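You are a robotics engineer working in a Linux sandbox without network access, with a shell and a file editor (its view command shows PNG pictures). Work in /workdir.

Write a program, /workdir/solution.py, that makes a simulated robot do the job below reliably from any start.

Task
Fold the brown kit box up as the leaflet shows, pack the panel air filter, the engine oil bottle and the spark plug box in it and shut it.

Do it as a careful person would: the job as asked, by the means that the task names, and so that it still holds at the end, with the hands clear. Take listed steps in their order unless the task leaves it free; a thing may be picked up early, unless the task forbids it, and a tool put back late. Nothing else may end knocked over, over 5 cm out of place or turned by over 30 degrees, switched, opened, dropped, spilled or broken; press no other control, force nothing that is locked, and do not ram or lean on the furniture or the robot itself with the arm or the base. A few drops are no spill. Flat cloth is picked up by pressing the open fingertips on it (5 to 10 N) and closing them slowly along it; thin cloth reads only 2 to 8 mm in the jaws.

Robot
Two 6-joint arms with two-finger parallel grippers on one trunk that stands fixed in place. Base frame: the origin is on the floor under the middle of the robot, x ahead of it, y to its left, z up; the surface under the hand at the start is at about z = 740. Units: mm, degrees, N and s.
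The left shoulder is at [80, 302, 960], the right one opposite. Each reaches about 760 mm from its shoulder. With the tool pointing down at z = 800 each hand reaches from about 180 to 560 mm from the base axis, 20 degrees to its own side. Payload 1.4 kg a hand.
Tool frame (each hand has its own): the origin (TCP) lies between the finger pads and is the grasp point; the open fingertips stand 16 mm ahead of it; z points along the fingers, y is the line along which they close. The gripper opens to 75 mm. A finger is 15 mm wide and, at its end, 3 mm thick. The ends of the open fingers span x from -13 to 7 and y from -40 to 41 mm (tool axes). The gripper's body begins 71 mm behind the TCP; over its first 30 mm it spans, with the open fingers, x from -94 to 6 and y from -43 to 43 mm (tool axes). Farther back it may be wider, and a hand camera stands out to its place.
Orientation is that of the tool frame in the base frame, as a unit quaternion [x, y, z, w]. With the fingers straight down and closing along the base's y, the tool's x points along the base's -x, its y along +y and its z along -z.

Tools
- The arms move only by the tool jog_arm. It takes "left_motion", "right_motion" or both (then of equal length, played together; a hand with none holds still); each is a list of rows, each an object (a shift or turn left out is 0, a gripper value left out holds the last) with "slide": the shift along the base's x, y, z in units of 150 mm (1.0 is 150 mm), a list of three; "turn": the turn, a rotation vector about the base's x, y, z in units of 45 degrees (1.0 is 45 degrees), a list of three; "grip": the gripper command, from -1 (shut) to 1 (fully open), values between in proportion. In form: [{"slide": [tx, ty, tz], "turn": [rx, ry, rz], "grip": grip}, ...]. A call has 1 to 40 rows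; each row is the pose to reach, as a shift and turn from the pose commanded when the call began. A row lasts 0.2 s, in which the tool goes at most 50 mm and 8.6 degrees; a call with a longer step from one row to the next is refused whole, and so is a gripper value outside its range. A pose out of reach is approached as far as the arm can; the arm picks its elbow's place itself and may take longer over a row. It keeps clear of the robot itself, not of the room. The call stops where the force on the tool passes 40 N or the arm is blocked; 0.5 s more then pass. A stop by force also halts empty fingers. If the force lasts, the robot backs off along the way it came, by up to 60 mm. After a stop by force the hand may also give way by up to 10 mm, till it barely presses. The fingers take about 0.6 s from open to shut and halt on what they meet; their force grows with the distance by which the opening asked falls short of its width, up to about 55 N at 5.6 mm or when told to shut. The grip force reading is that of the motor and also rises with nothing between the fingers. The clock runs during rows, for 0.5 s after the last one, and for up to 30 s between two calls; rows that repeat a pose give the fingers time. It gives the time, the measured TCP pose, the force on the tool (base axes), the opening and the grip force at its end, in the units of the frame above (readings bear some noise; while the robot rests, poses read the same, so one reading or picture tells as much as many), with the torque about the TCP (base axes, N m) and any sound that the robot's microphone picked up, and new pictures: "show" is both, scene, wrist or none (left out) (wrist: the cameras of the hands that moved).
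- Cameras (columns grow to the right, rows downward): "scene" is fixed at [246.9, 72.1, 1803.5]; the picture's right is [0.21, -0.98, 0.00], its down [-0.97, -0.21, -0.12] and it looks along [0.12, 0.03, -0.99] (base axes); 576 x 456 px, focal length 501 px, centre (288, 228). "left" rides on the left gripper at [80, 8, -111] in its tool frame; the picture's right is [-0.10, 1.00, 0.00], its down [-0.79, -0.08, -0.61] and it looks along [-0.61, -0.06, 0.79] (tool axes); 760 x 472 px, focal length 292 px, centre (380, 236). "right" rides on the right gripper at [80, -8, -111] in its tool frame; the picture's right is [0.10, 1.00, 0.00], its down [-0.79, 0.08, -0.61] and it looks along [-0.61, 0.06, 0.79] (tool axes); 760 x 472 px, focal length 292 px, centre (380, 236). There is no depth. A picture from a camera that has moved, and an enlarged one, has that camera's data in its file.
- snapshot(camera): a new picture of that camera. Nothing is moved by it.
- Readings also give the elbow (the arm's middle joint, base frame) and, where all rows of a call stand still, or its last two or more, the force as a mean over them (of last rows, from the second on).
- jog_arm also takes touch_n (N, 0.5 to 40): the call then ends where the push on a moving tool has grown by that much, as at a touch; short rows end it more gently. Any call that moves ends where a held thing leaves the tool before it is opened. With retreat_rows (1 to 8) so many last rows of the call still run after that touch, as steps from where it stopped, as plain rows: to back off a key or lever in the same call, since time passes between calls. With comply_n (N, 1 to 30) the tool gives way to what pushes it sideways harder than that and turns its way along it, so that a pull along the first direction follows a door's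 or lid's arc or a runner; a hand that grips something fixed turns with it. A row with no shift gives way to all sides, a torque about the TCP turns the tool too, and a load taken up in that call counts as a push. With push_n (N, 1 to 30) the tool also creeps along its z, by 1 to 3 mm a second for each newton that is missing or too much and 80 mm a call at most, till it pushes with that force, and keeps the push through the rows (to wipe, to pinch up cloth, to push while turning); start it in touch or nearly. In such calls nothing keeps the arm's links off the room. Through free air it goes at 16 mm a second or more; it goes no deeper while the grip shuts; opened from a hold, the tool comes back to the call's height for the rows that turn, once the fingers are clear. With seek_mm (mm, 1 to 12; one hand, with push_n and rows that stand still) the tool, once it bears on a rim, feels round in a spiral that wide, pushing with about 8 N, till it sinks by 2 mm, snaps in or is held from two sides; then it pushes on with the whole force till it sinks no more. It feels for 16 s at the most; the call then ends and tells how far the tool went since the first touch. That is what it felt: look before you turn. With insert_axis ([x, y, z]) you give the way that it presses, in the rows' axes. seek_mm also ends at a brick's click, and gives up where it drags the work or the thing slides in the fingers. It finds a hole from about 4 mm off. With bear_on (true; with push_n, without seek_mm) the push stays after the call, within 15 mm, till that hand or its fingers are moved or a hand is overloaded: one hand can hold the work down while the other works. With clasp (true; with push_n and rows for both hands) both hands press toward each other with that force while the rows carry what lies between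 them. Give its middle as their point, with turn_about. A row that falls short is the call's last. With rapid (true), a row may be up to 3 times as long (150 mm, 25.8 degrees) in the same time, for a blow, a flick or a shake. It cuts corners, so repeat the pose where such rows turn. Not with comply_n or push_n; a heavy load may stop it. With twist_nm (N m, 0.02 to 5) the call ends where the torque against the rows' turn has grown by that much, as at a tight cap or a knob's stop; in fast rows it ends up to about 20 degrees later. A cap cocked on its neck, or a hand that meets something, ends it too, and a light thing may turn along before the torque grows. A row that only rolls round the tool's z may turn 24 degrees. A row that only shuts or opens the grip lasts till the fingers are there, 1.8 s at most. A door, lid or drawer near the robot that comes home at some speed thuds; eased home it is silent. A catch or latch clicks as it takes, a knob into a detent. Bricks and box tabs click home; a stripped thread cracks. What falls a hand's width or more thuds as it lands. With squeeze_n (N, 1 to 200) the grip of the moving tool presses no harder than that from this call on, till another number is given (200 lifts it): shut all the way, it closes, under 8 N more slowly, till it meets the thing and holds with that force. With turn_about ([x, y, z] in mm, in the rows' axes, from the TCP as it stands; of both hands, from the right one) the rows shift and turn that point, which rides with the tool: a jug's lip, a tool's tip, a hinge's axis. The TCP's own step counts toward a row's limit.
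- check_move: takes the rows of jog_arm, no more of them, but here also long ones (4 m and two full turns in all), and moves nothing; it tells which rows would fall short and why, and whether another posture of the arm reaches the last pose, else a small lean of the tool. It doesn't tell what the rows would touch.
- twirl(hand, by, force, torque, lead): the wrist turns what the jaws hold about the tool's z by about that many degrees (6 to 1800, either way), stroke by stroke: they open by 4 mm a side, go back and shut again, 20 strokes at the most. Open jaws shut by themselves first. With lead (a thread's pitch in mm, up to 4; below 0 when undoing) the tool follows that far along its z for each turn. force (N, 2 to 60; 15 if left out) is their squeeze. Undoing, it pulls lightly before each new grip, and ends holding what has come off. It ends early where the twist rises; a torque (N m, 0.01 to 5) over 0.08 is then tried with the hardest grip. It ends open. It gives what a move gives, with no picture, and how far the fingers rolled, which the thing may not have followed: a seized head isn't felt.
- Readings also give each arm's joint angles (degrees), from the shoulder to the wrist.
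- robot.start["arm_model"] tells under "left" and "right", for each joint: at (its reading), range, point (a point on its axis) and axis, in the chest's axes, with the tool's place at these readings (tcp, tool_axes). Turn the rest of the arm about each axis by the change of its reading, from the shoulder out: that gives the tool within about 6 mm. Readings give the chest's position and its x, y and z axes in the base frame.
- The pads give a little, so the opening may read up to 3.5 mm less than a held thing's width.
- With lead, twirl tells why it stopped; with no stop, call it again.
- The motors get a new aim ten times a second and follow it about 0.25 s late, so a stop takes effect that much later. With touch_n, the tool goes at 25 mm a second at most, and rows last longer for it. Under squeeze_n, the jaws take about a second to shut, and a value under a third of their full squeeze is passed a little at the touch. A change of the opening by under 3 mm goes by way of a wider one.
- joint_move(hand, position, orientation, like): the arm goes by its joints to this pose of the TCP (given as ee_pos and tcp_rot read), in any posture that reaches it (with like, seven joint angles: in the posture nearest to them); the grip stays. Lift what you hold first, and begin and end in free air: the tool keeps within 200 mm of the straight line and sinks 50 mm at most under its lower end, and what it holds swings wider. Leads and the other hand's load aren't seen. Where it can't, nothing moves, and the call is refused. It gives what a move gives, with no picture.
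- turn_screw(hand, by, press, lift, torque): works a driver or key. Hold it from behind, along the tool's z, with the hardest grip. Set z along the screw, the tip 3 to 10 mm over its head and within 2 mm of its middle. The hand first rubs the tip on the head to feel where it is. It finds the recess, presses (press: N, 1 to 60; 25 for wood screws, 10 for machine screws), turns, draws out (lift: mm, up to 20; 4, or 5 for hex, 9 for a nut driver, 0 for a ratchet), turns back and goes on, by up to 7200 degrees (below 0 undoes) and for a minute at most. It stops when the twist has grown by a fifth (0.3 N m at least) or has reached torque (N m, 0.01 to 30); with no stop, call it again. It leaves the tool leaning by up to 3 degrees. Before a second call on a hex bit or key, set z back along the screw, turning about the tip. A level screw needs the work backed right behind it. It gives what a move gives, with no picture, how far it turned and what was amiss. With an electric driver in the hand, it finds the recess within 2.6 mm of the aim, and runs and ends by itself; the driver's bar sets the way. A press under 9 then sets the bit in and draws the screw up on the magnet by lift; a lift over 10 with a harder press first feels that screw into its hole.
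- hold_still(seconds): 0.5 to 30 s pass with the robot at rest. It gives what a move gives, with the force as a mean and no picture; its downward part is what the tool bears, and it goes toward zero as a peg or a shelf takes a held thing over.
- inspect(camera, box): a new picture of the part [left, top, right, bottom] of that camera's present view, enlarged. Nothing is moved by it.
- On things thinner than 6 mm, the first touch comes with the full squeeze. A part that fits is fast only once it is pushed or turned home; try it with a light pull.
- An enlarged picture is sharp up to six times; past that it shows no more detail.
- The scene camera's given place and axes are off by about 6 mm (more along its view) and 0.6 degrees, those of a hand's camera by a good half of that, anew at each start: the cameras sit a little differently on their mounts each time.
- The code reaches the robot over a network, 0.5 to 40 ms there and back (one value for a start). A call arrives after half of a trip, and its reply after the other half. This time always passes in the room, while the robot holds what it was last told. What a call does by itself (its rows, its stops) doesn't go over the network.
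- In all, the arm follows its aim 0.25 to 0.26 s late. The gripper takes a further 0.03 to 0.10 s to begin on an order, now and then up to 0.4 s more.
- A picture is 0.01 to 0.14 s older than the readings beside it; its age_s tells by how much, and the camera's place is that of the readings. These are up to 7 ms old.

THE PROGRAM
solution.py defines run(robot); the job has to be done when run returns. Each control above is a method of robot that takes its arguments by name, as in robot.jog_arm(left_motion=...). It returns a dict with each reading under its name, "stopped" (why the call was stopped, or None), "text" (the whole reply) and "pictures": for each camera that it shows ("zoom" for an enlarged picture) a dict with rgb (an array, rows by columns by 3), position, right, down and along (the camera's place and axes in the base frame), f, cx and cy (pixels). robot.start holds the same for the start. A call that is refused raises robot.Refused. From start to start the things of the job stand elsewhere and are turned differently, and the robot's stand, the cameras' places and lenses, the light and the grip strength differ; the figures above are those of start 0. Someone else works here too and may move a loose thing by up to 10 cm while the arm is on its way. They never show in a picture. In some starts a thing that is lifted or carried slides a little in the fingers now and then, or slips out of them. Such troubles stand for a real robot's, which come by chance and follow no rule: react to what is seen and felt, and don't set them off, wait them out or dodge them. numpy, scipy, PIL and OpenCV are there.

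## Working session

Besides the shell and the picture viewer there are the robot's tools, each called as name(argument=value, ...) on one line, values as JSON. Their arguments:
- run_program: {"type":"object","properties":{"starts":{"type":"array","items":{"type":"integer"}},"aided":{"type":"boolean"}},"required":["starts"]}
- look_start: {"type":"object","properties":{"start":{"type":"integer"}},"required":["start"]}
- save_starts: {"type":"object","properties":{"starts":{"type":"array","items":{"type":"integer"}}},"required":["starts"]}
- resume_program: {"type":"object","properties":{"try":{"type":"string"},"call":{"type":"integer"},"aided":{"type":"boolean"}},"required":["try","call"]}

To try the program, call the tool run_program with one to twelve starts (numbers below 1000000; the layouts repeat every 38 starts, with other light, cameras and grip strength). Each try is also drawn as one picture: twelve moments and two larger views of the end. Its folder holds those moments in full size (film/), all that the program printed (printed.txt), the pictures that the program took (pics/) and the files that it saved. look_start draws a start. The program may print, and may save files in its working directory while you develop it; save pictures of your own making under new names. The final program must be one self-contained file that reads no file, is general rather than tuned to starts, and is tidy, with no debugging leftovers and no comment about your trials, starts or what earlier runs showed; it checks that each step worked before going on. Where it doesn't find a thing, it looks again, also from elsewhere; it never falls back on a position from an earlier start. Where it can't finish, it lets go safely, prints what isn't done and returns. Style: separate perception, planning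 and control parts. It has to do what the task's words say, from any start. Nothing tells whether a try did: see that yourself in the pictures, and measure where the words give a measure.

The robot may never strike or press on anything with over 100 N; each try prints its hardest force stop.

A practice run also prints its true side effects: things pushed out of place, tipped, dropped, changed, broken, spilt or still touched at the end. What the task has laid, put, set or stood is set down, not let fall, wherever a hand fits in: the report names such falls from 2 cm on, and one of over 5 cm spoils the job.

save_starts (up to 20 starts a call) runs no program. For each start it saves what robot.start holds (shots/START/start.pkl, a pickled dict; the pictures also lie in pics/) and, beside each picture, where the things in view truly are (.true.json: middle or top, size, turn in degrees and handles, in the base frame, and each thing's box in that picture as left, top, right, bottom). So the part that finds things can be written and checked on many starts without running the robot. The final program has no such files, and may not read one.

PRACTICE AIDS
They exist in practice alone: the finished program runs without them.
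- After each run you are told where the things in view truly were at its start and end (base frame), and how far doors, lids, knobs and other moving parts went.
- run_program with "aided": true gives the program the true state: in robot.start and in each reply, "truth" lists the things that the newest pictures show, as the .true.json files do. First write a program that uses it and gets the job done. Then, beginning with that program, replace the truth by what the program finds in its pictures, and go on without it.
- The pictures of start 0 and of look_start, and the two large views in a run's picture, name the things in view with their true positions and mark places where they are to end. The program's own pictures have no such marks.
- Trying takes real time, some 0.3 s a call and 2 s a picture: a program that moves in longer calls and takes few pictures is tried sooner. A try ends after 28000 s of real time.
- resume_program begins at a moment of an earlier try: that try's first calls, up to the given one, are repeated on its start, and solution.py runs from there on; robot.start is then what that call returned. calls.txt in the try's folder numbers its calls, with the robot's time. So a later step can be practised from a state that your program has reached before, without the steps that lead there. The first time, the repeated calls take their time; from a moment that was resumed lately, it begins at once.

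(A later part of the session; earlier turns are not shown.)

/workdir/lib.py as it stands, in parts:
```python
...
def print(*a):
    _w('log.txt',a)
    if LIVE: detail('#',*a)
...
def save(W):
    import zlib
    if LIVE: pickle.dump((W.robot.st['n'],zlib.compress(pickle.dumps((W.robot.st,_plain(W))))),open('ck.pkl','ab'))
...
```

```bash
cd /workdir; ls; wc -l src/*; ls runs | tail -20; cat src/i_job.py
```

```text
dev
dev_old1
dev_old2
dt
ed
lg
lib.py
mk
pics
runs
sd
shots
sm
solution.py
src
src_100
src_104
start0
tmp
  106 src/a_geometry.py
  147 src/b_arm.py
  105 src/c_box.py
  220 src/d_see.py
  176 src/e_fit.py
  225 src/f_plan.py
  300 src/g_control.py
  617 src/h_skills.py
  114 src/i_job.py
 2010 total
100_start66
100_start67
100_start68
100_start71
100_start72
101_start6
102_start63
103_start72
104_start3800
104_start3841
104_start3888
104_start3932
104_start3989
104_start3992
104_start4032
104_start4071
104_start4113
104_start4155
104_start4204
104_start4245
# ======================================================================================================
# The job
# ======================================================================================================

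class Step(NamedTuple):
    """A piece of work: what it does, the skill that does it, and the folds that it should leave."""
    name: str
    skill: object
    arguments: tuple = ()
    folds: dict = {}
    tries: int = 4


def wall_step(world):
    folds = world.folds
    for part in sorted(world.parts, key=lambda part: world.parts[part].pose[0, 3]):
        if (footprint(world.parts[part].corners()) & busy_cells(world.box, world.bench)).any():
            return Step(f"move the {part.name} aside", park_part, (part,), tries=6)
    leeway = np.add((22, 6), np.multiply((3, 1.5), max(0, sum(world.slides.values()) - 3)))
    if folds["back"] < 25 and (apart(world.box, world.bench.crosswise) > leeway).any():
        return Step("slide the blank between the hands", slide_blank, tries=9)
    if apart(world.box, world.bench.crosswise)[1] > 40:
        raise Mishap("the box has been turned away with its walls only half up")
    if folds["front"] < 7:
        return Step("pry the front wall off the table", pry_front_wall, folds={"front": 13})
    if folds["back"] + folds["lid"] < 10:
        return Step("pry the lid off the table", pry_lid, folds={"lid": 18, "back": 2})
    if folds["back"] < WALL_UP:
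        return Step("fold the back wall up", fold_back_wall, folds={"back": 76, "lid": 0})
    return Step("fold the front wall up", fold_front_wall, folds={"front": 84})


def next_step(world):
    """The first step of the leaflet that isn't seen to be done."""
    folds = world.folds
    turned = apart(world.box, world.bench.crosswise)[1] > 30
    if min(folds["front"], folds["back"]) < (WALL_LEANING if turned else WALL_UP):
        return wall_step(world)
    packed = len(world.locked) == len(HANDS) and not world.parts
    if packed and gape_of(folds) < SHUT_GAPE:
        return None
    if packed and gape_of(folds) < LOWERED_GAPE:
        return Step("tuck the flap in and shut the lid", tuck_in, folds={"lid": 95, "tuck": 84})
    if (apart(world.box, world.bench.facing) > (18, 6)).any():
        return Step("turn the box to face the robot", carry_box, tries=6)
    for hand in HANDS:
        ears = {hand + " front ear": 102, hand + " back ear": 101}
        if min(folds[ear] for ear in ears) < EAR_IN and not side_stands(folds, hand):
            return Step(f"fold the {hand} ears in", fold_ears, (hand,), {**ears, "front": 75, "back": 69})
    for hand in HANDS:
        if not side_stands(folds, hand) or hand not in world.locked:
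            squared = {**square_side(hand), "front": 85, "back": 86}
            return Step(f"roll the {hand} side wall over", fold_side_wall, (hand,), squared, tries=7)
    for part in world.parts:
        return Step(f"pack the {part.name}", pack_part, (part,), tries=6)
    return Step("fold the wings in and lower the lid", lower_lid,
                folds={"lid": 59, "tuck": 39, "left wing": 87, "right wing": 87})


def prepare(world):
    for _ in range(3):
        if world.calibrate():
            break
    world.survey(PARTS)
    things = [apply(world.box, at_height(OUTLINE))] + [seen.corners() for seen in world.parts.values()]
    world.table = map_table([world.snapshot(name) for name in ("scene", *HANDS)], things)
    world.bench = plan_bench(world.table)


def attempt(world, name, action, *arguments):
    """Tells whether an action went through. After a mishap the hands let go and withdraw."""
    try:
        action(world, *arguments)
        world.arms.rest()
    except (Mishap, ValueError, cv2.error) as mishap:  # the latter two come of a picture that can't be fitted
        print(f"Trying to {name}: {mishap}")
        world.arms.withdraw()
        return False
    return True


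def review(world, step):
    world.look(step.folds)
    if step.skill in (park_part, pack_part):
        world.survey(list(world.parts))


def work(world):
    """Takes one step after the other, and looks after each what has come of it."""
    tries = collections.Counter()
    while step := next_step(world):
        tries[step.name] += 1
        if tries[step.name] > step.tries:
            raise Mishap(f"could not {step.name}")
        attempt(world, step.name, step.skill, *step.arguments)
        if not any(attempt(world, "look at the work", review, step) for _ in range(2)):
            raise Mishap(f"lost sight of the work after trying to {step.name}")


def left_undone(world):
    folding = ["folding the box"] if len(world.locked) < len(HANDS) else []
    packing = [f"packing the {part.name}" for part in PARTS if part in world.parts or part not in world.brought]
    return ", ".join(folding + packing + ["shutting the lid"])


def run(robot):
    world = World(robot)
    try:
        prepare(world)
        work(world)
        print("The box is folded, packed and shut.")
    except Exception as trouble:  # whatever the cause, the hands have to let go
        print(f"Stopped: {trouble}. Not done: {left_undone(world)}.")
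        world.arms.withdraw()
```

```bash
cd /workdir; ls runs/104_start3800 runs/104_start3800/film; python3 - <<'E'
from PIL import Image
import glob
fs=sorted(glob.glob('runs/104_start*'))
ims=[]
for d in fs:
    f=sorted(glob.glob(d+'/film/*'))[-1]
    ims.append(Image.open(f).convert('RGB')); print(f, ims[-1].size)
w,h=480,360
S=Image.new('RGB',(w*4,h*3))
for i,im in enumerate(ims): S.paste(im.resize((w,h)),((i%4)*w,(i//4)*h))
S.save('tmp/end104.png')
E
```

```text
runs/104_start3800:
calls.txt
film
film.png
pics
printed.txt
solution.py

runs/104_start3800/film:
00_0s.png
01_29s.png
02_56s.png
03_81s.png
04_117s.png
05_162s.png
06_228s.png
07_329s.png
08_452s.png
09_537s.png
10_629s.png
11_727s.png
runs/104_start3800/film/11_727s.png (640, 400)
runs/104_start3841/film/11_730s.png (640, 400)
runs/104_start3888/film/11_340s.png (640, 400)
runs/104_start3932/film/11_773s.png (640, 400)
runs/104_start3989/film/11_696s.png (640, 400)
runs/104_start3992/film/11_709s.png (640, 400)
runs/104_start4032/film/11_722s.png (640, 400)
runs/104_start4071/film/11_719s.png (640, 400)
runs/104_start4113/film/11_754s.png (640, 400)
runs/104_start4155/film/11_764s.png (640, 400)
runs/104_start4204/film/11_678s.png (640, 400)
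runs/104_start4245/film/11_740s.png (640, 400)
```

```bash
cd /workdir; sed -n 1,260p src/h_skills.py
```

```text
# ======================================================================================================
# Control: handling the parts
# ======================================================================================================

def sight_part(world, part, hand, above):
    """Finds a part with the camera of the hand above it; if need be, from nearer the robot or from the side."""
    for shift in ((0, 0, 0), (-60, 0, 0), (-20, -70 * SIDE[hand], 30)):
        world.arms.move({hand: pose(place=shift) @ above})
        if seen := find_part(world.snapshot(hand), part):
            return seen
    raise Mishap(f"the {part.name} isn't under the hand")


def take_part(world, part, hand, frame, hold):
    """Looks at a part once more from just above it and grips it. Gives the frame that it was taken in."""
    arms, above = world.arms, raised(frame @ hold, HOVER)
    arms.swing(hand, above)
    arms.grip(hand, 75)
    world.parts[part] = seen = sight_part(world, part, hand, above)
    found = min((seen.pose, seen.pose @ planar(0, 0, 180)), key=lambda T: apart(T, frame)[1])
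    if apart(found, frame).max() > 25 or not arms.model[hand].reaches(found @ hold, 1):
        raise Mishap(f"the {part.name} has moved")
    arms.move({hand: [raised(found @ hold, seen.size[2] + 8), found @ hold]})
    arms.pinch(hand, f"the {part.name}", PART_SQUEEZE, (seen.size[1] - 6, seen.size[1] + 6))
    return found


def carry_part(world, part, hand, path, pile=0):
    """Takes the held part along a path and sets it down at the end, if need be on a pile of up to the given height.

    If the way is blocked, it is set down again at the start.
    """
    arms, width, passed = world.arms, world.arms.opening(hand), [world.arms.goal[hand].T]
    try:
        for T in path[:-1]:
            arms.move({hand: T}, carrying=True)
            passed.append(T)
        for aim in (12, 0):
            arms.move({hand: raised(path[-1], aim)}, speed=70, carrying=True)
            height = arms.where(hand)[2, 3] - path[-1][2, 3]
            if height > aim + 5:
                break
        if height > pile + 7:
            raise Mishap(f"something lies under the {part.name}")
    except Mishap:
        if arms.opening(hand) > width - 4:
            arms.move({hand: passed[::-1]}, speed=100, carrying=True)
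        raise
    if height > 7:
        arms.move({hand: raised(path[-1], height)}, carrying=True)
    arms.grip(hand, width + 8)
    arms.move({hand: raised(path[-1], 80)})


def carrying_height(world):
    return 12 + max(seen.size[2] for seen in world.parts.values())


def pull_part(world, part):
    plan = plan_pull(world.arms.model, world.parts[part])
    if plan is None:
        raise Mishap(f"the {part.name} is out of reach")
    (hand, start, end), arms = plan, world.arms
    arms.swing(hand, drawn_back(raised(start, 25), 45))
    arms.move({hand: Aim(raised(start, 15), opening=0)})
    level = arms.feel_table({hand: start})[hand] + 3
    arms.move({hand: [raised(start, level), raised(end, level)]}, speed=70)
    arms.move({hand: [raised(blend(end, start, 0.2), height) for height in (10, 60)]})


def park_part(world, part):
    """Lays a part down beside the place of work, turned so that it can be packed from there."""
    plan = plan_parking(world.arms.model, world.parts[part], taken_cells(world, part))
    if plan is None:
        return pull_part(world, part)
    hand, frame, hold, spot = plan
    frame, height = take_part(world, part, hand, frame, hold), carrying_height(world)
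    return carry_part(world, part, hand, [raised(frame @ hold, height), raised(spot @ hold, height), spot @ hold])


def pack_part(world, part):
    seen = world.parts[part]
    grasp = next(plan_grasps(world.arms.model, seen.pose, (PACKING_PITCH, 35)), None)
    if grasp is None:
        park_part(world, part)
        return
    hand, frame, hold = grasp
    frame, height = take_part(world, part, hand, frame, hold), carrying_height(world)
    slot, beside = slot_pose(world.box, part, seen.size), world.box @ planar(-170 * SIDE[hand], -8, 90)
    way = [raised(frame, height), raised(beside, 72), raised(slot @ planar(-6, 0, 0), 70), raised(slot, 45), slot]
    world.brought.add(part)
    carry_part(world, part, hand, [T @ hold for T in way], pile=WALL - 10 - seen.size[2])
    world.arms.move({hand: raised(beside @ planar(-30, 0, 0) @ hold, 110)})


# ======================================================================================================
# Control: moving the blank and raising its front and back walls
# ======================================================================================================

def slide_blank(world):
    """Slides the flat blank between two fingertips that stand on the table."""
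    arms, pairs = world.arms, NOOK_PAIRS if max(world.folds.values()) < 7 else NOOK_PAIRS[:1]
    plan = next(filter(None, (plan_slide(world, pairs, clearance) for clearance in (45, 22, 0))), None)
    if plan is None:
        raise Mishap("the blank is out of the hands' reach")
    choice, fingers, way = plan
    world.slides[choice] += 1
    first, last = ({finger.hand: finger.pose(station) for finger in fingers} for station in (way[0], way[-1]))
    along = [first] + [{finger.hand: finger.pose(station, -4) for finger in fingers} for station in way]
    for hand in HANDS:
        arms.swing(hand, raised(first[hand], 60))
    arms.move({hand: Aim(raised(first[hand], 10), opening=0) for hand in HANDS}, settle=3)
    levels = arms.feel_table(first)
    for poses in along:
        arms.move({hand: raised(poses[hand], levels[hand] - 0.2) for hand in HANDS}, speed=60)
        for hand in HANDS:  # a fingertip that drags on the table digs in, unless it is eased off
            levels[hand] += np.clip((arms.force(hand)[2] - 5) / 3, 0, 2)
    world.box = way[-1]
    arms.move({hand: [raised(blend(along[-1][hand], last[hand], 0.5), 3), raised(last[hand], 50)] for hand in HANDS})


def arc(u, crease, radius, angle, behind=0.0):
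    """A place behind a flap that turns up about a crease along u."""
    return np.array([u, crease + radius * cos(angle) + behind * sin(angle), radius * sin(angle) - behind * cos(angle)])


def arc_force(angle, turning, inward=0.0):
    return np.array([0, -turning * sin(angle) - inward * cos(angle), turning * cos(angle) - inward * sin(angle)])


class Pin:
    """A shut hand that pins the box to the table with its fingertips."""

    def __init__(self, world, hand, place, stance, point=(6, 2, 16), press=20):
        self.arms, self.hand, self.side = world.arms, hand, Side(world.box, hand)
        self.place, self.stance, self.point, self.press = np.add(place, CARD / 2 * EZ), stance, point, press

    def above(self, height, outward=0):
        return self.side.aim(self.place + [0, outward, height], self.stance, self.point, opening=0)

    def against(self, force=(0, 0, 0)):
        """Presses down and takes up most of the force that the other hand exerts."""
        return self.side.aim(self.place, self.stance, self.point, (-0.7 * force[0], 0.7 * force[1], -self.press), 0)

    def take(self):
        self.arms.move({self.hand: self.above(12)}, settle=2)
        self.arms.move({self.hand: [self.above(-1.5), self.against()]}, speed=80)

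    def leave(self, height=80, outward=0):
        self.arms.move({self.hand: [self.above(0), self.above(12), self.above(height, outward)]})


def pry(world, hand, pin, u, length, lift, stages, curl=0.0):
    """Lifts a flat flap by friction on its cut edge, so far that it keeps a gap for a fingertip."""
    arms, side = world.arms, Side(world.box, hand)

    def pad(angle, gap=0, height=0, force=(0, 0, 0)):
        radius = length * (1 - curl * (angle / 40) ** 2) + gap
        return side.aim(arc(u, 59, radius, angle, CARD / 2) + height * EZ, (0, 5.5), (0, 20, 16), force, 40)

    arms.swing(hand, pad(0, 6, 70).T)
    arms.move({hand: pad(0, 5, 10)}, settle=1)
    level = arms.feel_table({hand: pad(0, 5).T})[hand]
    for top, thrust in stages:
        arms.move({hand: [pad(0, 5, level - 1), pad(0, -8, level - 1)]}, speed=40)
        angles = np.r_[0, np.linspace(0, top, 5)]
        forces = [arc_force(angle, lift * min(1, angle / 14) - 3 * (angle == 0), thrust) for angle in angles]
        arms.move({hand: [pad(angle, 0, level, force) for angle, force in zip(angles, forces)],
                   pin.hand: [pin.against(force) for force in forces]}, speed=90)
        arms.move({hand: [pad(top / 3, force=arc_force(0, 0, thrust / 2)), pad(top / 4, 8)],
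                   pin.hand: [pin.against()] * 2}, speed=80)
    arms.move({hand: [pad(0, 14, 45), pad(0, 20, 130)]})


def pry_front_wall(world):
    pin = Pin(world, "right", (-25, 20, 0), (15, 25), (6, 0, 16), 22)
    world.arms.swing(pin.hand, pin.above(90).T)
    pin.take()
    pry(world, "left", pin, -25, 58.4, 4.7, ((19, 14), (32, 12)))
    pin.leave(90)


def pry_lid(world):
    pin = Pin(world, "left", (-20, 15, 0), (20, 55))
    world.arms.swing(pin.hand, pin.above(80).T)
    pin.take()
    pry(world, "right", pin, -20, WALL + LID + TUCK, 1.3, ((26, 7.5), (42, 7)), 0.08)
    pin.leave()


class Pusher:
    """A shut hand whose tip gets under the front or back wall and turns it about its crease."""

    def __init__(self, world, hand, u, last_lean):
        self.arms, self.hand, self.side = world.arms, hand, Side(world.box, hand)
        self.u, self.last_lean = u, last_lean

    def tip(self, v, z, lean=58, force=(0, 0, 0)):
        """Far out to the side the wrist is turned toward the robot, away from what stands at the table's back."""
        return self.side.aim((self.u, v, z), (20, lean, np.interp(v, (200, 290), (0, -22))), (3, 0, 16), force, 0)

    def behind(self, angle, force=(0, 0, 0)):
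        return self.tip(*arc(0, 59, 49, angle, 4)[1:], np.interp(angle, (20, 138), (58, self.last_lean)), force)

    def wedge(self, pin):
        self.arms.move({self.hand: self.tip(126, 3)}, speed=80)
        self.arms.move({self.hand: [self.tip(116, 3), self.tip(108, 4)],
                        pin.hand: [pin.against(), pin.against((0, -8, 0))]}, speed=60)

    def turn(self, pin, first, last):
        angles = np.linspace(first, last, 2 + int((last - first) / 10))
        forces = [arc_force(angle, min(5.3, (angle - first) / 4 + 1)) for angle in angles]
        self.arms.move({self.hand: list(map(self.behind, angles, forces)), pin.hand: list(map(pin.against, forces))},
                       speed=80)

    def release(self, pin, last):
        angles = np.linspace(last, 0.45 * last, 6)[1:]
        self.arms.move({self.hand: list(map(self.behind, angles)), pin.hand: [pin.against()] * 5}, speed=100)


def fold_back_wall(world):
    """Lifts the lid out of the way and bends the back wall well past upright, since it springs back."""
    arms, push = world.arms, Pusher(world, "right", -20, 35)
    pin = Pin(world, "left", (-10, 5, 0), (0, 50), (0, 2, 16))
    arms.swing(pin.hand, pin.above(80).T)
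    arms.swing(push.hand, push.tip(330, 70, 50).T)
    pin.take()
    arms.move({push.hand: [push.tip(315, 20, 50), push.tip(300, 8)]}, settle=1)
    lifting = ((20, 140), (40, 140), (58, 130), (66, 95), (66, 40))
    arms.move({push.hand: [push.tip(255, 12)] + [push.tip(*arc(0, 117, r, angle, 3)[1:]) for angle, r in lifting]})
    push.wedge(pin)
    push.turn(pin, 12, 80)
    push.release(pin, 80)
    pin.leave(15)
    pin = Pin(world, "left", (-10, 45, 0), (0, 54), (0, 2, 16))
    pin.take()
    push.turn(pin, 40, 145)
    pin.leave(25, 30)
    arms.move({pin.hand: [pin.side.aim(arc(-10, -14, 95, angle, 3) + 36 * EZ, (10, 70)) for angle in (15, 35, 55, 70)]})
    arms.wait(3)
    arms.move({pin.hand: pin.above(40, 30)})
    pin.take()
    push.release(pin, 145)
    arms.move({push.hand: [push.tip(140, 30), push.tip(260, 80, 40)]})
    pin.leave(70, 100)


def over_the_lid(world):
    """The way of the right hand to the middle of the box that lies crosswise."""
    side = Side(world.box, "right")
    return [side.aim((-60, 260, 260), (28, 20)).T, side.aim((-35, 10, 250), (28, 0)).T]


def fold_front_wall(world):
    arms, push = world.arms, Pusher(world, "left", -30, 52)
    pin = Pin(world, "right", (-30, 10, 0), (28, 0), (6, 0, 16))
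    arms.swing(push.hand, push.tip(170, 80).T)
    arms.move({pin.hand: over_the_lid(world) + [pin.above(150)]})
    pin.take()
    arms.move({push.hand: push.tip(140, 25)}, settle=1)
```

View /workdir/tmp/end104.png

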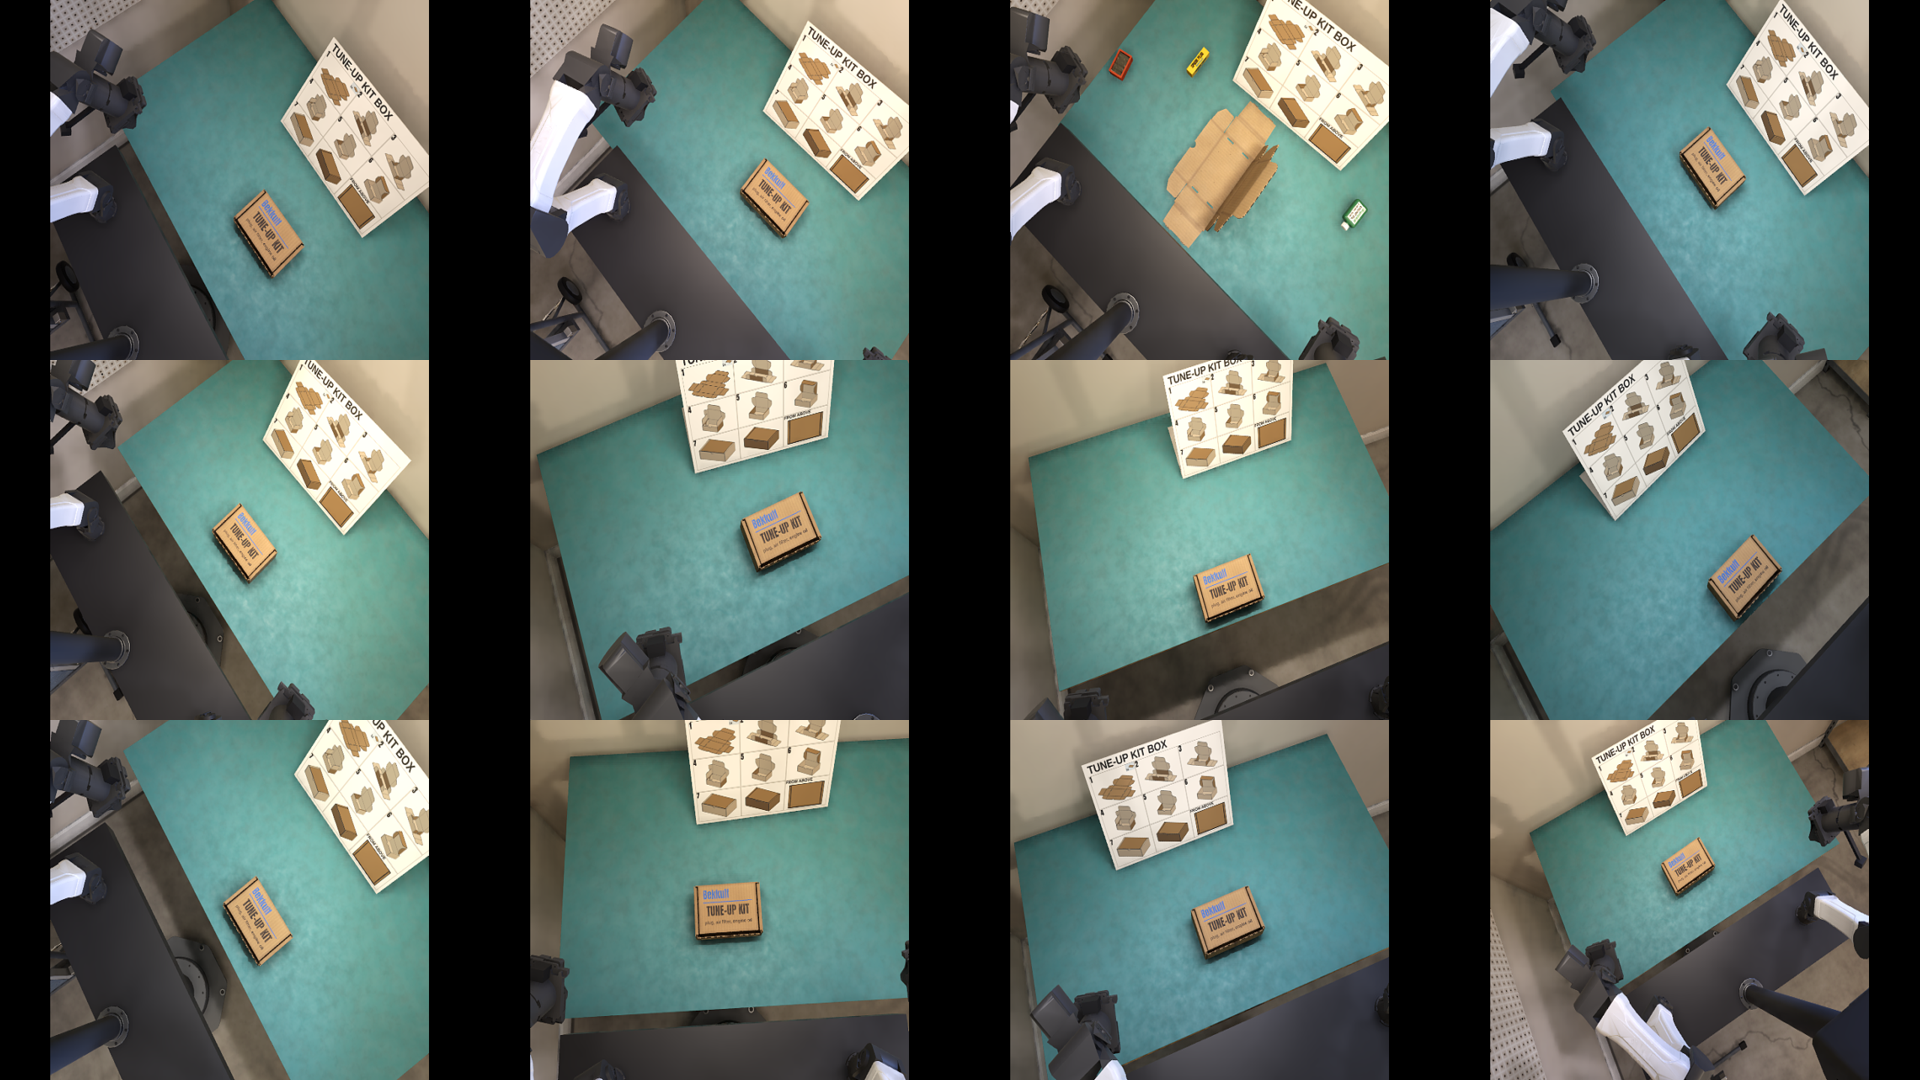

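```bash
cd /workdir; sed -n 260,290p src/h_skills.py; cat runs/104_start3888/printed.txt; cat mk; ls dev; cat sm
```

```text
    arms.move({push.hand: push.tip(140, 25)}, settle=1)
    push.wedge(pin)
    push.turn(pin, 12, 145)
    arms.wait(8)
    push.release(pin, 145)
    arms.move({push.hand: [push.tip(140, 40), push.tip(200, 120, 40)]})
    pin.leave(100)
    arms.move({pin.hand: over_the_lid(world)[::-1]})


def carry_box(world):
    """Takes the box by its front wall and sets it down facing the robot."""
    arms, start, goal, wall = world.arms, world.box, world.bench.facing, world.folds["front"]
    crosswise = apart(start, goal)[1] > 40
    grasp = rot(EX, 90 - wall) @ rot(EY, 25) @ rot(EZ, 180) @ DOWN

    def grip(box, height, opening=None):
        return Aim(box @ tool_at(grasp, (40, -59 - height * cos(wall), height * sin(wall))), opening=opening)

    if crosswise:
        arms.move({"right": over_the_lid(world)})
    else:
        arms.swing("right", grip(start, 110).T)
    arms.move({"right": grip(start, 90, 60)}, settle=1)
    arms.move({"right": grip(start, 30)})
    arms.pinch("right", "the front wall")
    arms.move({"right": [grip(blend(start, goal, t), 31) for t in np.linspace(0, 1, 9)]}, speed=80, carrying=True)
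    world.box = goal
    arms.grip("right", 50)
    arms.move({"right": grip(goal, 120)})

Trying to pry the front wall off the table: stopped (right hand): the force on the tool passed its limit at 40 N (the readings are from after the stop); the commanded pose is now the measured one
Trying to pry the front wall off the table: stopped (right hand): the force on the tool passed its limit at 46 N (the readings are from after the stop); the commanded pose is now the measured one
Stopped: could not pry the front wall off the table. Not done: folding the box, packing the panel air filter, packing the engine oil bottle, packing the spark plug box, shutting the lid.
#!/bin/bash
# usage: ./mk 'python settings' [extra files]   |   ./mk final
cd /workdir
if [ "$1" = final ]; then cat src/*.py > solution.py; else s="$1"; shift; (cat src/*.py dev/harness.py "$@"; echo "$s") > solution.py; fi
(cat src/*.py dev/harness.py dev/geom.py) > lib.py
python3 -c "import solution" && python3 -m pyflakes solution.py 2>/dev/null | head
dbg.py
ed.py
ev.py
fake.py
fake_extra.py
geom.py
harness.py
looks.py
mont.py
#!/bin/bash
for d in runs/$1_start*; do echo "${d#runs/$1_start}: $(grep true $d/log.txt | tail -1 | grep -oE '(lid|tuck|Lw|Rw)=[0-9]+' | head -4| tr '\n' ' ') cl=$(grep -o click $d/log.txt | wc -l) rolls=$(grep -c 's roll' $d/log.txt) tk=$(grep -c 's tuck' $d/log.txt) $(grep -E 'Trying|EXC|Not done|folded,' $d/log.txt | sed 's/Trying to//;s/The box is folded, packed and shut./OK/' | cut -c1-105| tr '\n' ';')"; done
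```

```bash
cd /workdir; cat dev/harness.py; grep -h -A2 "pry the front" runs/100_start*/log.txt | cut -c1-170 | head -60
```

```text
# ---------------- development harness ----------------
import pickle, os, time, builtins, traceback, sys
np.set_printoptions(precision=1, suppress=True, linewidth=220)
LIVE=not re.fullmatch('/workdir(/tmp|/dev)?',os.getcwd())
TRUE={'front wall':'front','back wall':'back','lid':'lid','tuck flap':'tuck'}
SHORT={'front':'F','back':'B','lid':'lid','tuck':'tuck'}
PIV={'front':(0,-59),'back':(0,59),'lid':(0,117),'tuck':(0,231.5)}
for _h,_s in (('left',-1),('right',1)):
    for _a,_b,_c,_p in (('lid wing','wing','w',(82,173.2)),('front ear','front ear','Fe',(90,-89)),('back ear','back ear','Be',(90,89)),('outer wall','outer','o',(93.2,0)),('wall top','rim','t',(151.2,0)),('inner wall','inner','i',(158,0))):
        TRUE[f'{_h} {_a}']=f'{_h} {_b}';SHORT[f'{_h} {_b}']=_h[0].upper()+_c;PIV[f'{_h} {_b}']=(_p[0]*_s,_p[1])
def _w(f,a):
    with open(f if LIVE else '/dev/stdout','a') as o: builtins.print(re.sub(r'\[ ','[',re.sub(' +',' ',' '.join(map(str,a)))), file=o)
def detail(*a):
    if LIVE or '-v' in sys.argv: _w('detail.txt',a)
def print(*a):
    _w('log.txt',a)
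    if LIVE: detail('#',*a)
class Spy:
    def __init__(s, robot, state=None):
        s.r, s.start, s.Refused = robot, robot.start, robot.Refused
        s.st=state or dict(n=0,things={},G=None,said={});s.fresh=[];s.take(robot.start)
    def take(s,out):
        if out.get('truth') is not None:
            s.fresh=out['truth']
            for t in out['truth']: s.st['things'][t['name']]=dict(t,n=s.st['n'])
    def __getattr__(s, name):
        f = getattr(s.r, name)
        def g(**k):
            try: out = f(**k)
            except s.Refused: s.st['n']+=REFUSED_COUNTS; raise
            s.st['n'] += 1; s.take(out)
            for key in out:
                if not key.startswith(('left_','right_','chest','text','truth','pictures','clock','stopped','taken','stops so')) and 'times;' not in key and 'joints allow' not in key and 'hardest press' not in key: print('  NOTE', s.st['n'], key[:110], str(out[key])[:90])
            if out.get('stopped'): detail('  STOP',s.st['n'],out['stopped'][:110])
            return out
        return g
    def folds(s,age=1e9): return {TRUE[k[14:]]:t['now'] for k,t in s.st['things'].items() if k[14:] in TRUE and s.st['n']-t['n']<=age}
    def box(s,age=3,raw=False):
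        T={k:t for k,t in s.st['things'].items() if s.st['n']-t['n']<=age};b=s.st['things'].get('brown kit box')
        if not b: return None
        PP=panel_poses(pose(),s.folds());P=[(apply(PP[TRUE[k[14:]]],[*PIV[TRUE[k[14:]]],0]),t['pivot']) for k,t in T.items() if k[14:] in TRUE and 'wing' not in k]
        x=[*b['centre'][:2],b['yaw']]
        if len(P)>2:
            a,c=map(np.array,zip(*P));x=least_squares(lambda y:np.r_[(apply(planar(*y),a)-c)[:,:2].ravel(),(y-x)*('brown kit box' in T)],x,loss='soft_l1').x
        B=planar(*x,TABLE+CARD/2)
        return B if raw or s.st['G'] is None else s.st['G']@B
    def changes(s):
        now={SHORT[k]:round(v) for k,v in s.folds().items()};b=s.st['things'].get('brown kit box');said=s.st['said']
        if b: now.update(x=round(b['centre'][0]),y=round(b['centre'][1]),z=round(b['centre'][2]),yaw=round(b['yaw']),tilt=b['tilt'])
        out=[f'{k}={v}' for k,v in now.items() if abs(v-said.get(k,0))>=2 and not said.update({k:v})]
        for p in PARTS:
            t=s.st['things'].get(p.name)
            if t and np.abs(np.subtract(t['centre'],said.get(p.name,0))).max()>2: said[p.name]=t['centre'];out.append(f"{p.name.split()[1]}{np.int32(t['centre'])}{t['yaw']:.0f}t{t['tilt']}")
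        return ' '.join(out)
REFUSED_COUNTS=1
def xyy(B): return f'({B[0,3]:.1f},{B[1,3]:.1f},{yaw_of(B):.1f})'
def fstr(f): return ' '.join(f'{v}={f[k]:.0f}' for k,v in SHORT.items() if abs(f.get(k,0))>1.6)
def _plain(o):
    if isinstance(o,set): return ('__s',[getattr(p,'name',p) for p in o])
    if isinstance(o,collections.Counter): return o
    c=type(o).__name__
    if c in globals() and isinstance(o,tuple): return ('__t',c,tuple(_plain(v) for v in o))
    if c in globals() and hasattr(o,'__dict__'): return ('__o',c,{k:_plain(v) for k,v in o.__dict__.items() if k!='robot'})
    return {_plain(k):_plain(v) for k,v in o.items() if k!='pictures'} if isinstance(o,dict) else [_plain(v) for v in o] if isinstance(o,list) else o
def _back(o):
    if isinstance(o,tuple) and o and isinstance(o[0],str) and o[0]=='__s': return {p for p in PARTS if p.name in o[1]}|{h for h in HANDS if h in o[1]}
    if isinstance(o,collections.Counter): return o
    if isinstance(o,tuple) and o and isinstance(o[0],str) and o[0]=='__t':
        if o[1]=='Part': return next(p for p in PARTS if p.name==o[2][0])
        return globals()[o[1]](*map(_back,o[2]))
    if isinstance(o,tuple) and o and isinstance(o[0],str) and o[0]=='__o':
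        x=object.__new__(globals()[o[1]]);x.__dict__.update(_back(o[2]));return x
    return {_back(k):_back(v) for k,v in o.items()} if isinstance(o,dict) else [_back(v) for v in o] if isinstance(o,list) else o
def save(W):
    import zlib
    if LIVE: pickle.dump((W.robot.st['n'],zlib.compress(pickle.dumps((W.robot.st,_plain(W))))),open('ck.pkl','ab'))
def load(robot,name,call):
    import zlib
    f=open(f'/workdir/runs/{name}/ck.pkl','rb');n=-1
    while n<call: n,d=pickle.load(f)
    assert n==call,n
    st,d=pickle.loads(zlib.decompress(d));W=_back(d)
    W.__dict__.setdefault('brought',set());W.__dict__.setdefault('slides',collections.Counter());W.__dict__.setdefault('locked',{h for h in HANDS if side_stands(W.folds,h)})
    if robot: W.robot=W.arms.robot=Spy(robot,st)
    return W
_call=Arms.call
def _logged(A,control,**k):
    stop=_call(A,control,**k);W=Spy.W;out=[]
    if W.box is None: return stop
    fr=[f for f in traceback.extract_stack() if f.name not in ('_logged','_smove','play','move','swing','grip','pinch','wait')][-1]
    for h in HANDS:
        if h+'_motion' in k or abs(A.reply[h+'_ee_pos'][1])<330:
            S=Side(W.box,h);f=lambda v:(S.axes.T@v)*[1,S.sign,1];tip=apply(A.where(h),TIP)
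            out.append(f"{h[0]}{f(tip-S.centre).round().astype(int)}F{f(-A.force(h)).round().astype(int)}o{A.opening(h):.1f}")
    detail(A.robot.st['n'],fr.name,'SW' if 'like' in k else '',*out,A.robot.changes())
    if AFTER_SWING and 'like' in k and not stop: A.call(A.robot.jog_arm,**{k['hand']+'_motion':[{'slide':[0,0,0]}]})
    return stop
AFTER_SWING=False
Arms.call=_logged
_pinit=Picture.__init__
def _pi(s,data,camera): _pinit(s,data,camera);s.data=data
Picture.__init__=_pi
_fit=fit_box
USE_TRUTH=True
def fit_box(pictures,table,box,folds,expected):
    R=Spy.W.robot;t=time.process_time();B,F,Q=_fit(pictures,table,box,folds,expected);t=time.process_time()-t;Bt=R.box();Ft={**folds,**R.folds()}
    if LIVE: pickle.dump(dict(pics=[dict(png=cv2.imencode('.png',p.data['rgb'])[1],f=p.data['f'],cx=p.data['cx'],cy=p.data['cy'],camera=p.camera) for p in pictures],box=box,folds=folds,expected=expected,true_box=Bt,true_folds=Ft,fresh=list(R.folds(3)),got=(B,F),n=R.st['n']),open(f"look_{R.st['n']:04d}.pkl",'wb'))
    if Bt is None: print('   est',xyy(B),fstr(F),f'q{Q:.2f}');return B,F,Q
    print('   true',xyy(Bt),fstr(Ft),'' if USE_TRUTH==2 else f"| err {xyy(inv(Bt)@B)} {fstr({k:F[k]-v for k,v in R.folds(3).items() if abs(F[k]-v)>3})} q{Q:.2f}")
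    return (Bt,Ft,1) if USE_TRUTH else (B,F,Q)
_next=next_step
STOP_AT=None
def next_step(W):
    R=W.robot
    if R.st['G'] is None and R.box() is not None: R.st['G']=W.box@inv(R.box(9,True));print('frame',xyy(R.st['G']),'box',xyy(W.box),'bench',W.bench.crosswise[0,3],W.bench.facing[0,3])
    step=_next(W);save(W)
    print(R.st['n'],f"{W.arms.reply.get('clock',0):.0f}s",step and step.name)
    if step and STOP_AT and re.search(STOP_AT,step.name): return None
    return step
RESUME=None
_run=run
_winit=World.__init__
def _wi(s,robot): Spy.W=s;_winit(s,robot)
World.__init__=_wi
def run(robot):
    t=time.time()
    try:
        if RESUME:
            which=RESUME
            if isinstance(RESUME,list):
                b=[t for t in robot.start['truth'] if t['name']=='brown kit box'][0]
                def gap(r):
                    import zlib
                    f=open(f'/workdir/runs/{r[0]}/ck.pkl','rb');n=-1
                    while n<r[1]: n,d=pickle.load(f)
                    t=pickle.loads(zlib.decompress(d))[0]['things']['brown kit box']
                    return np.abs(np.subtract(t['centre'],b['centre'])).sum()+abs(t['yaw']-b['yaw'])
                which=min(RESUME,key=gap);print('resume',which,round(gap(which),1))
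            Spy.W=W=load(robot,*which)
            if type(robot).__name__=='Fake': robot.attach(W)
            globals().get('main',work)(W)
        else: _run(Spy(robot))
    except Exception as e: print('EXC',*[f'{f.name}:{f.lineno}' for f in traceback.extract_tb(e.__traceback__)][-5:],repr(e)[:300])
    print('end call',Spy.W.robot.st['n'],f"clock {Spy.W.arms.reply.get('clock',0):.0f}",'real',round(time.time()-t))
    if LIVE and QUIET: robot.inspect(camera='scene',box=[0,0,20,20])
QUIET=True
_find=find_part
def find_part(picture,part,*a):
    r=_find(picture,part,*a)
    if LIVE:
        R=Spy.W.robot;t=R.st['things'].get(part.name);G=R.st['G']
        if t and G is not None:
            Tt=G@planar(*t['centre'][:2],t['yaw'],TABLE)
            if r:
                e=min((inv(Tt)@r.pose@planar(0,0,k) for k in (0,180)),key=lambda T:abs(yaw_of(T)))
                if picture.camera[2,3]<1200 or apart(e,pose()).max()>4: detail('  find',R.st['n'],part.name[:5],'cam z',int(picture.camera[2,3]),f'misfit {r.misfit:.1f} err',xyy(e),r.size)
            elif picture.camera[2,3]<1200: pickle.dump((picture.data,picture.camera,part.name,Tt),open(f"miss_{R.st['n']}.pkl",'wb'))
    return r
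SPLIT=None
_move=Arms.move
def _smove(A,paths,**k):
    fr=traceback.extract_stack()[-2].name
    if SPLIT and re.search(SPLIT,fr) and all(isinstance(p,list) for p in paths.values()):
        for each in zip(*paths.values()): _move(A,dict(zip(paths,each)),**k)
    else: _move(A,paths,**k)
Arms.move=_smove
_cc=view_change
def view_change(a,b):
    r=_cc(a,b);print("   change",round(r,3));return r
151 138s pry the front wall off the table
 true (412.1,0.2,-179.5) F=12 | err (0.6,0.3,0.2) q0.92
172 164s pry the lid off the table
--
207 196s pry the front wall off the table
 true (407.4,2.6,-178.7) F=14 | err (0.3,0.2,-0.0) q0.99
228 224s pry the lid off the table
--
186 175s pry the front wall off the table
 true (369.0,0.3,177.8) F=12 | err (0.7,-0.6,0.2) q0.86
207 201s pry the lid off the table
--
138 134s pry the front wall off the table
 true (405.8,7.2,-178.7) F=13 | err (1.2,0.1,0.2) q0.98
160 162s pry the lid off the table
--
201 192s pry the front wall off the table
 true (411.1,3.2,-178.8) F=12 | err (1.3,-0.0,-0.0) q0.99
222 218s pry the lid off the table
--
145 141s pry the front wall off the table
 true (417.6,0.3,178.3) F=12 | err (1.0,-0.0,-0.0) q0.99
167 168s pry the lid off the table
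--
196 190s pry the front wall off the table
 true (408.1,1.2,-179.1) F=12 | err (1.0,-0.1,0.0) q0.98
218 218s pry the lid off the table
--
122 113s pry the front wall off the table
 true (412.8,-0.3,174.6) F=12 | err (1.1,0.1,0.0) q0.99
143 140s pry the lid off the table
--
220 220s pry the front wall off the table
 true (411.7,-3.0,179.4) F=12 | err (0.4,-0.0,0.1) q0.99
241 248s pry the lid off the table
--
185 184s pry the front wall off the table
 true (407.8,3.3,-178.7) F=13 | err (1.4,0.0,0.0) q0.97
206 211s pry the lid off the table
--
128 117s pry the front wall off the table
 true (413.7,-3.4,179.6) F=12 | err (1.1,-0.4,-0.0) q0.97
150 144s pry the lid off the table
--
184 176s pry the front wall off the table
 true (413.9,0.1,178.0) F=12 | err (0.8,-0.5,-0.0) q0.99
206 204s pry the lid off the table
```

```bash
cd /workdir; ./mk 'USE_TRUTH=False;STOP_AT="turn the box"'; grep -n "pry\|# " runs/100_start6/detail.txt | sed -n 1,60p | grep -B1 -A16 "pry the front" | cut -c1-160
```

```text
112:# true (417.6,0.3,178.3) | err (1.3,-0.1,-0.0) q0.99
113:# 145 141s pry the front wall off the table
114:146 pry_front_wall SW r[-18 20 93]F[3 -2 -1]o0.0 
117:149 pry SW l[-23 103 71]F[3 -1 0]o0.0 r[-24 26 -2]F[0 1 -19]o0.0 
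118:150 pry l[-26 104 10]F[3 -1 -1]o40.4 r[-24 26 -2]F[0 -1 -19]o0.0 
122:154 pry l[-26 94 -3]F[3 -3 -1]o40.6 r[-24 26 -2]F[1 0 -21]o0.0 
123:155 pry l[-27 86 18]F[-5 -12 1]o41.7 r[-24 20 0]F[-2 -8 -21]o0.0 F=19
124:156 pry l[-24 106 5]F[-3 2 0]o40.4 r[-25 26 -3]F[0 -1 -22]o0.0 F=4
125:157 pry l[-26 94 -3]F[3 -3 -2]o40.5 r[-25 26 -3]F[1 0 -20]o0.0 F=2
126:158 pry l[-26 82 28]F[0 -11 1]o41.4 r[-24 21 0]F[0 -9 -22]o0.0 F=32
127:159 pry l[-24 105 10]F[-2 1 1]o40.4 r[-25 26 -3]F[-1 1 -19]o0.0 F=12
128:160 pry l[-25 118 130]F[-2 1 2]o40.4 r[-25 26 -3]F[0 0 -19]o0.0 
133:# true (417.6,0.3,178.3) F=12 | err (1.0,-0.0,-0.0) q0.99
134:# 167 168s pry the lid off the table
135:168 pry_lid SW l[-15 15 83]F[2 -1 -2]o0.0 
138:171 pry SW l[-18 20 -5]F[1 1 -14]o0.0 r[-18 269 71]F[3 0 0]o0.0 
139:172 pry l[-18 20 -5]F[0 1 -15]o0.0 r[-20 269 10]F[-1 0 -1]o39.7 
142:175 pry l[-18 20 -5]F[2 1 -15]o0.0 r[-20 262 -1]F[1 -3 -3]o39.8 
```

run_program(starts=[3888], aided=true)

```text
start 3888: the program ran to its end; ended at 347 s after 292 calls; force stops 0; side effects: none; picture: runs/105_start3888/film.png
truly, at the start (base frame, mm): brown kit box middle [327.0, -94.0, 741.0], turned -92.0 degrees; panel air filter middle [264.0, 256.0, 750.0], turned 151.0 degrees; brown kit box inside top [331.0, -94.0, 743.0], turned -92.0 degrees; engine oil bottle middle [401.0, -337.0, 752.0], turned -144.0 degrees; spark plug box middle [424.0, 191.0, 752.0], turned -59.0 degrees; brown kit box left inner wall middle [333.0, 93.0, 741.0], turned to 0.0 degrees (shut 90.0, open 0.0); brown kit box left wall top middle [332.0, 61.0, 741.0], turned to 0.0 degrees (shut 90.0, open 0.0); brown kit box left outer wall middle [331.0, 28.0, 741.0], turned to -0.0 degrees (shut 90.0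, open 0.0); brown kit box left front ear middle [244.0, 25.0, 741.0], turned to -0.0 degrees (shut 90.0, open 0.0); brown kit box left back ear middle [417.0, 19.0, 741.0], turned to 0.0 degrees (shut 90.0, open 0.0); brown kit box right outer wall middle [323.0, -216.0, 741.0], turned to -0.0 degrees (shut 90.0, open 0.0); brown kit box front wall middle [239.0, -91.0, 741.0], turned to 0.0 degrees (shut 90.0, open 0.0); brown kit box right front ear middle [236.0, -207.0, 741.0], turned to -0.0 degrees (shut 90.0, open 0.0); brown kit box right wall top middle [322.0, -249.0, 741.0], turned to 0.0 degrees (shut 90.0, open 0.0); brown kit box back wall middle [415.0, -97.0, 741.0], turned to -0.0 degrees (shut 90.0, open 0.0); brown kit box right back ear middle [410.0, -213.0, 741.0], turned to 0.0 degrees (shut 90.0, open 0.0)
truly, at the end (base frame, mm): brown kit box middle [380.0, 9.0, 741.0], turned 179.0 degrees; panel air filter middle [402.0, 452.0, 750.0], turned -168.0 degrees; brown kit box inside top [380.0, 5.0, 743.0], turned 179.0 degrees; engine oil bottle middle [383.0, -542.0, 752.0], turned 161.0 degrees; spark plug box middle [568.0, 261.0, 752.0], turned -2.0 degrees; brown kit box tuck flap middle [378.0, -107.0, 931.0], turned to -1.0 degrees (shut 90.0, open 0.0); brown kit box right lid wing middle [275.0, -81.0, 854.0], turned to 0.0 degrees (shut 90.0, open 0.0); brown kit box lid middle [378.0, -82.0, 852.0], turned to -1.5 degrees (shut 90.0, open 0.0); brown kit box right front ear middle [265.0, 74.0, 769.0], turned to -0.8 degrees (shut 90.0, open 0.0); brown kit box right back ear middle [263.0, -56.0, 768.0], turned to -1.3 degrees (shut 90.0, open 0.0); brown kit box front wall middle [381.0, 72.0, 770.0], turned to 82.5 degrees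 (shut 90.0, open 0.0); brown kit box left lid wing middle [482.0, -84.0, 854.0], turned to 0.0 degrees (shut 90.0, open 0.0); brown kit box back wall middle [379.0, -58.0, 770.0], turned to 74.5 degrees (shut 90.0, open 0.0); brown kit box right wall top middle [225.0, 12.0, 742.0], turned to -0.0 degrees (shut 90.0, open 0.0); brown kit box right inner wall middle [193.0, 12.0, 742.0], turned to -0.0 degrees (shut 90.0, open 0.0); brown kit box right outer wall middle [257.0, 11.0, 742.0], turned to 0.0 degrees (shut 90.0, open 0.0)
truly, parts that move: brown kit box left inner wall turns from 90 (shut) to 0 (open) degrees: 0 at the start, 0 to 0 on the way, 0 at the end; brown kit box left wall top turns from 90 (shut) to 0 (open) degrees: 0 at the start, 0 to 0.1 on the way, 0.1 at the end; brown kit box left outer wall turns from 90 (shut) to 0 (open) degrees: -0 at the start, -0 to 0.1 on the way, 0 at the end; brown kit box left front ear turns from 90 (shut) to 0 (open) degrees: -0 at the start, -10.8 to -0 on the way, -0.8 at the end; brown kit box left back ear turns from 90 (shut) to 0 (open) degrees: 0 at the start, -2.3 to 0.1 on the way, -1.3 at the end; brown kit box right outer wall turns from 90 (shut) to 0 (open) degrees: -0 at the start, -0 to 0.1 on the way, 0 at the end; brown kit box front wall turns from 90 (shut) to 0 (open) degrees: 0 at the start, 0 to 139.9 on the way, 82.5 at the end; brown kit box right front ear turns from 90 (shut) to 0 (open) degrees: -0 at the start, -10.8 to 0.2 on the way, -0.8 at the end
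```

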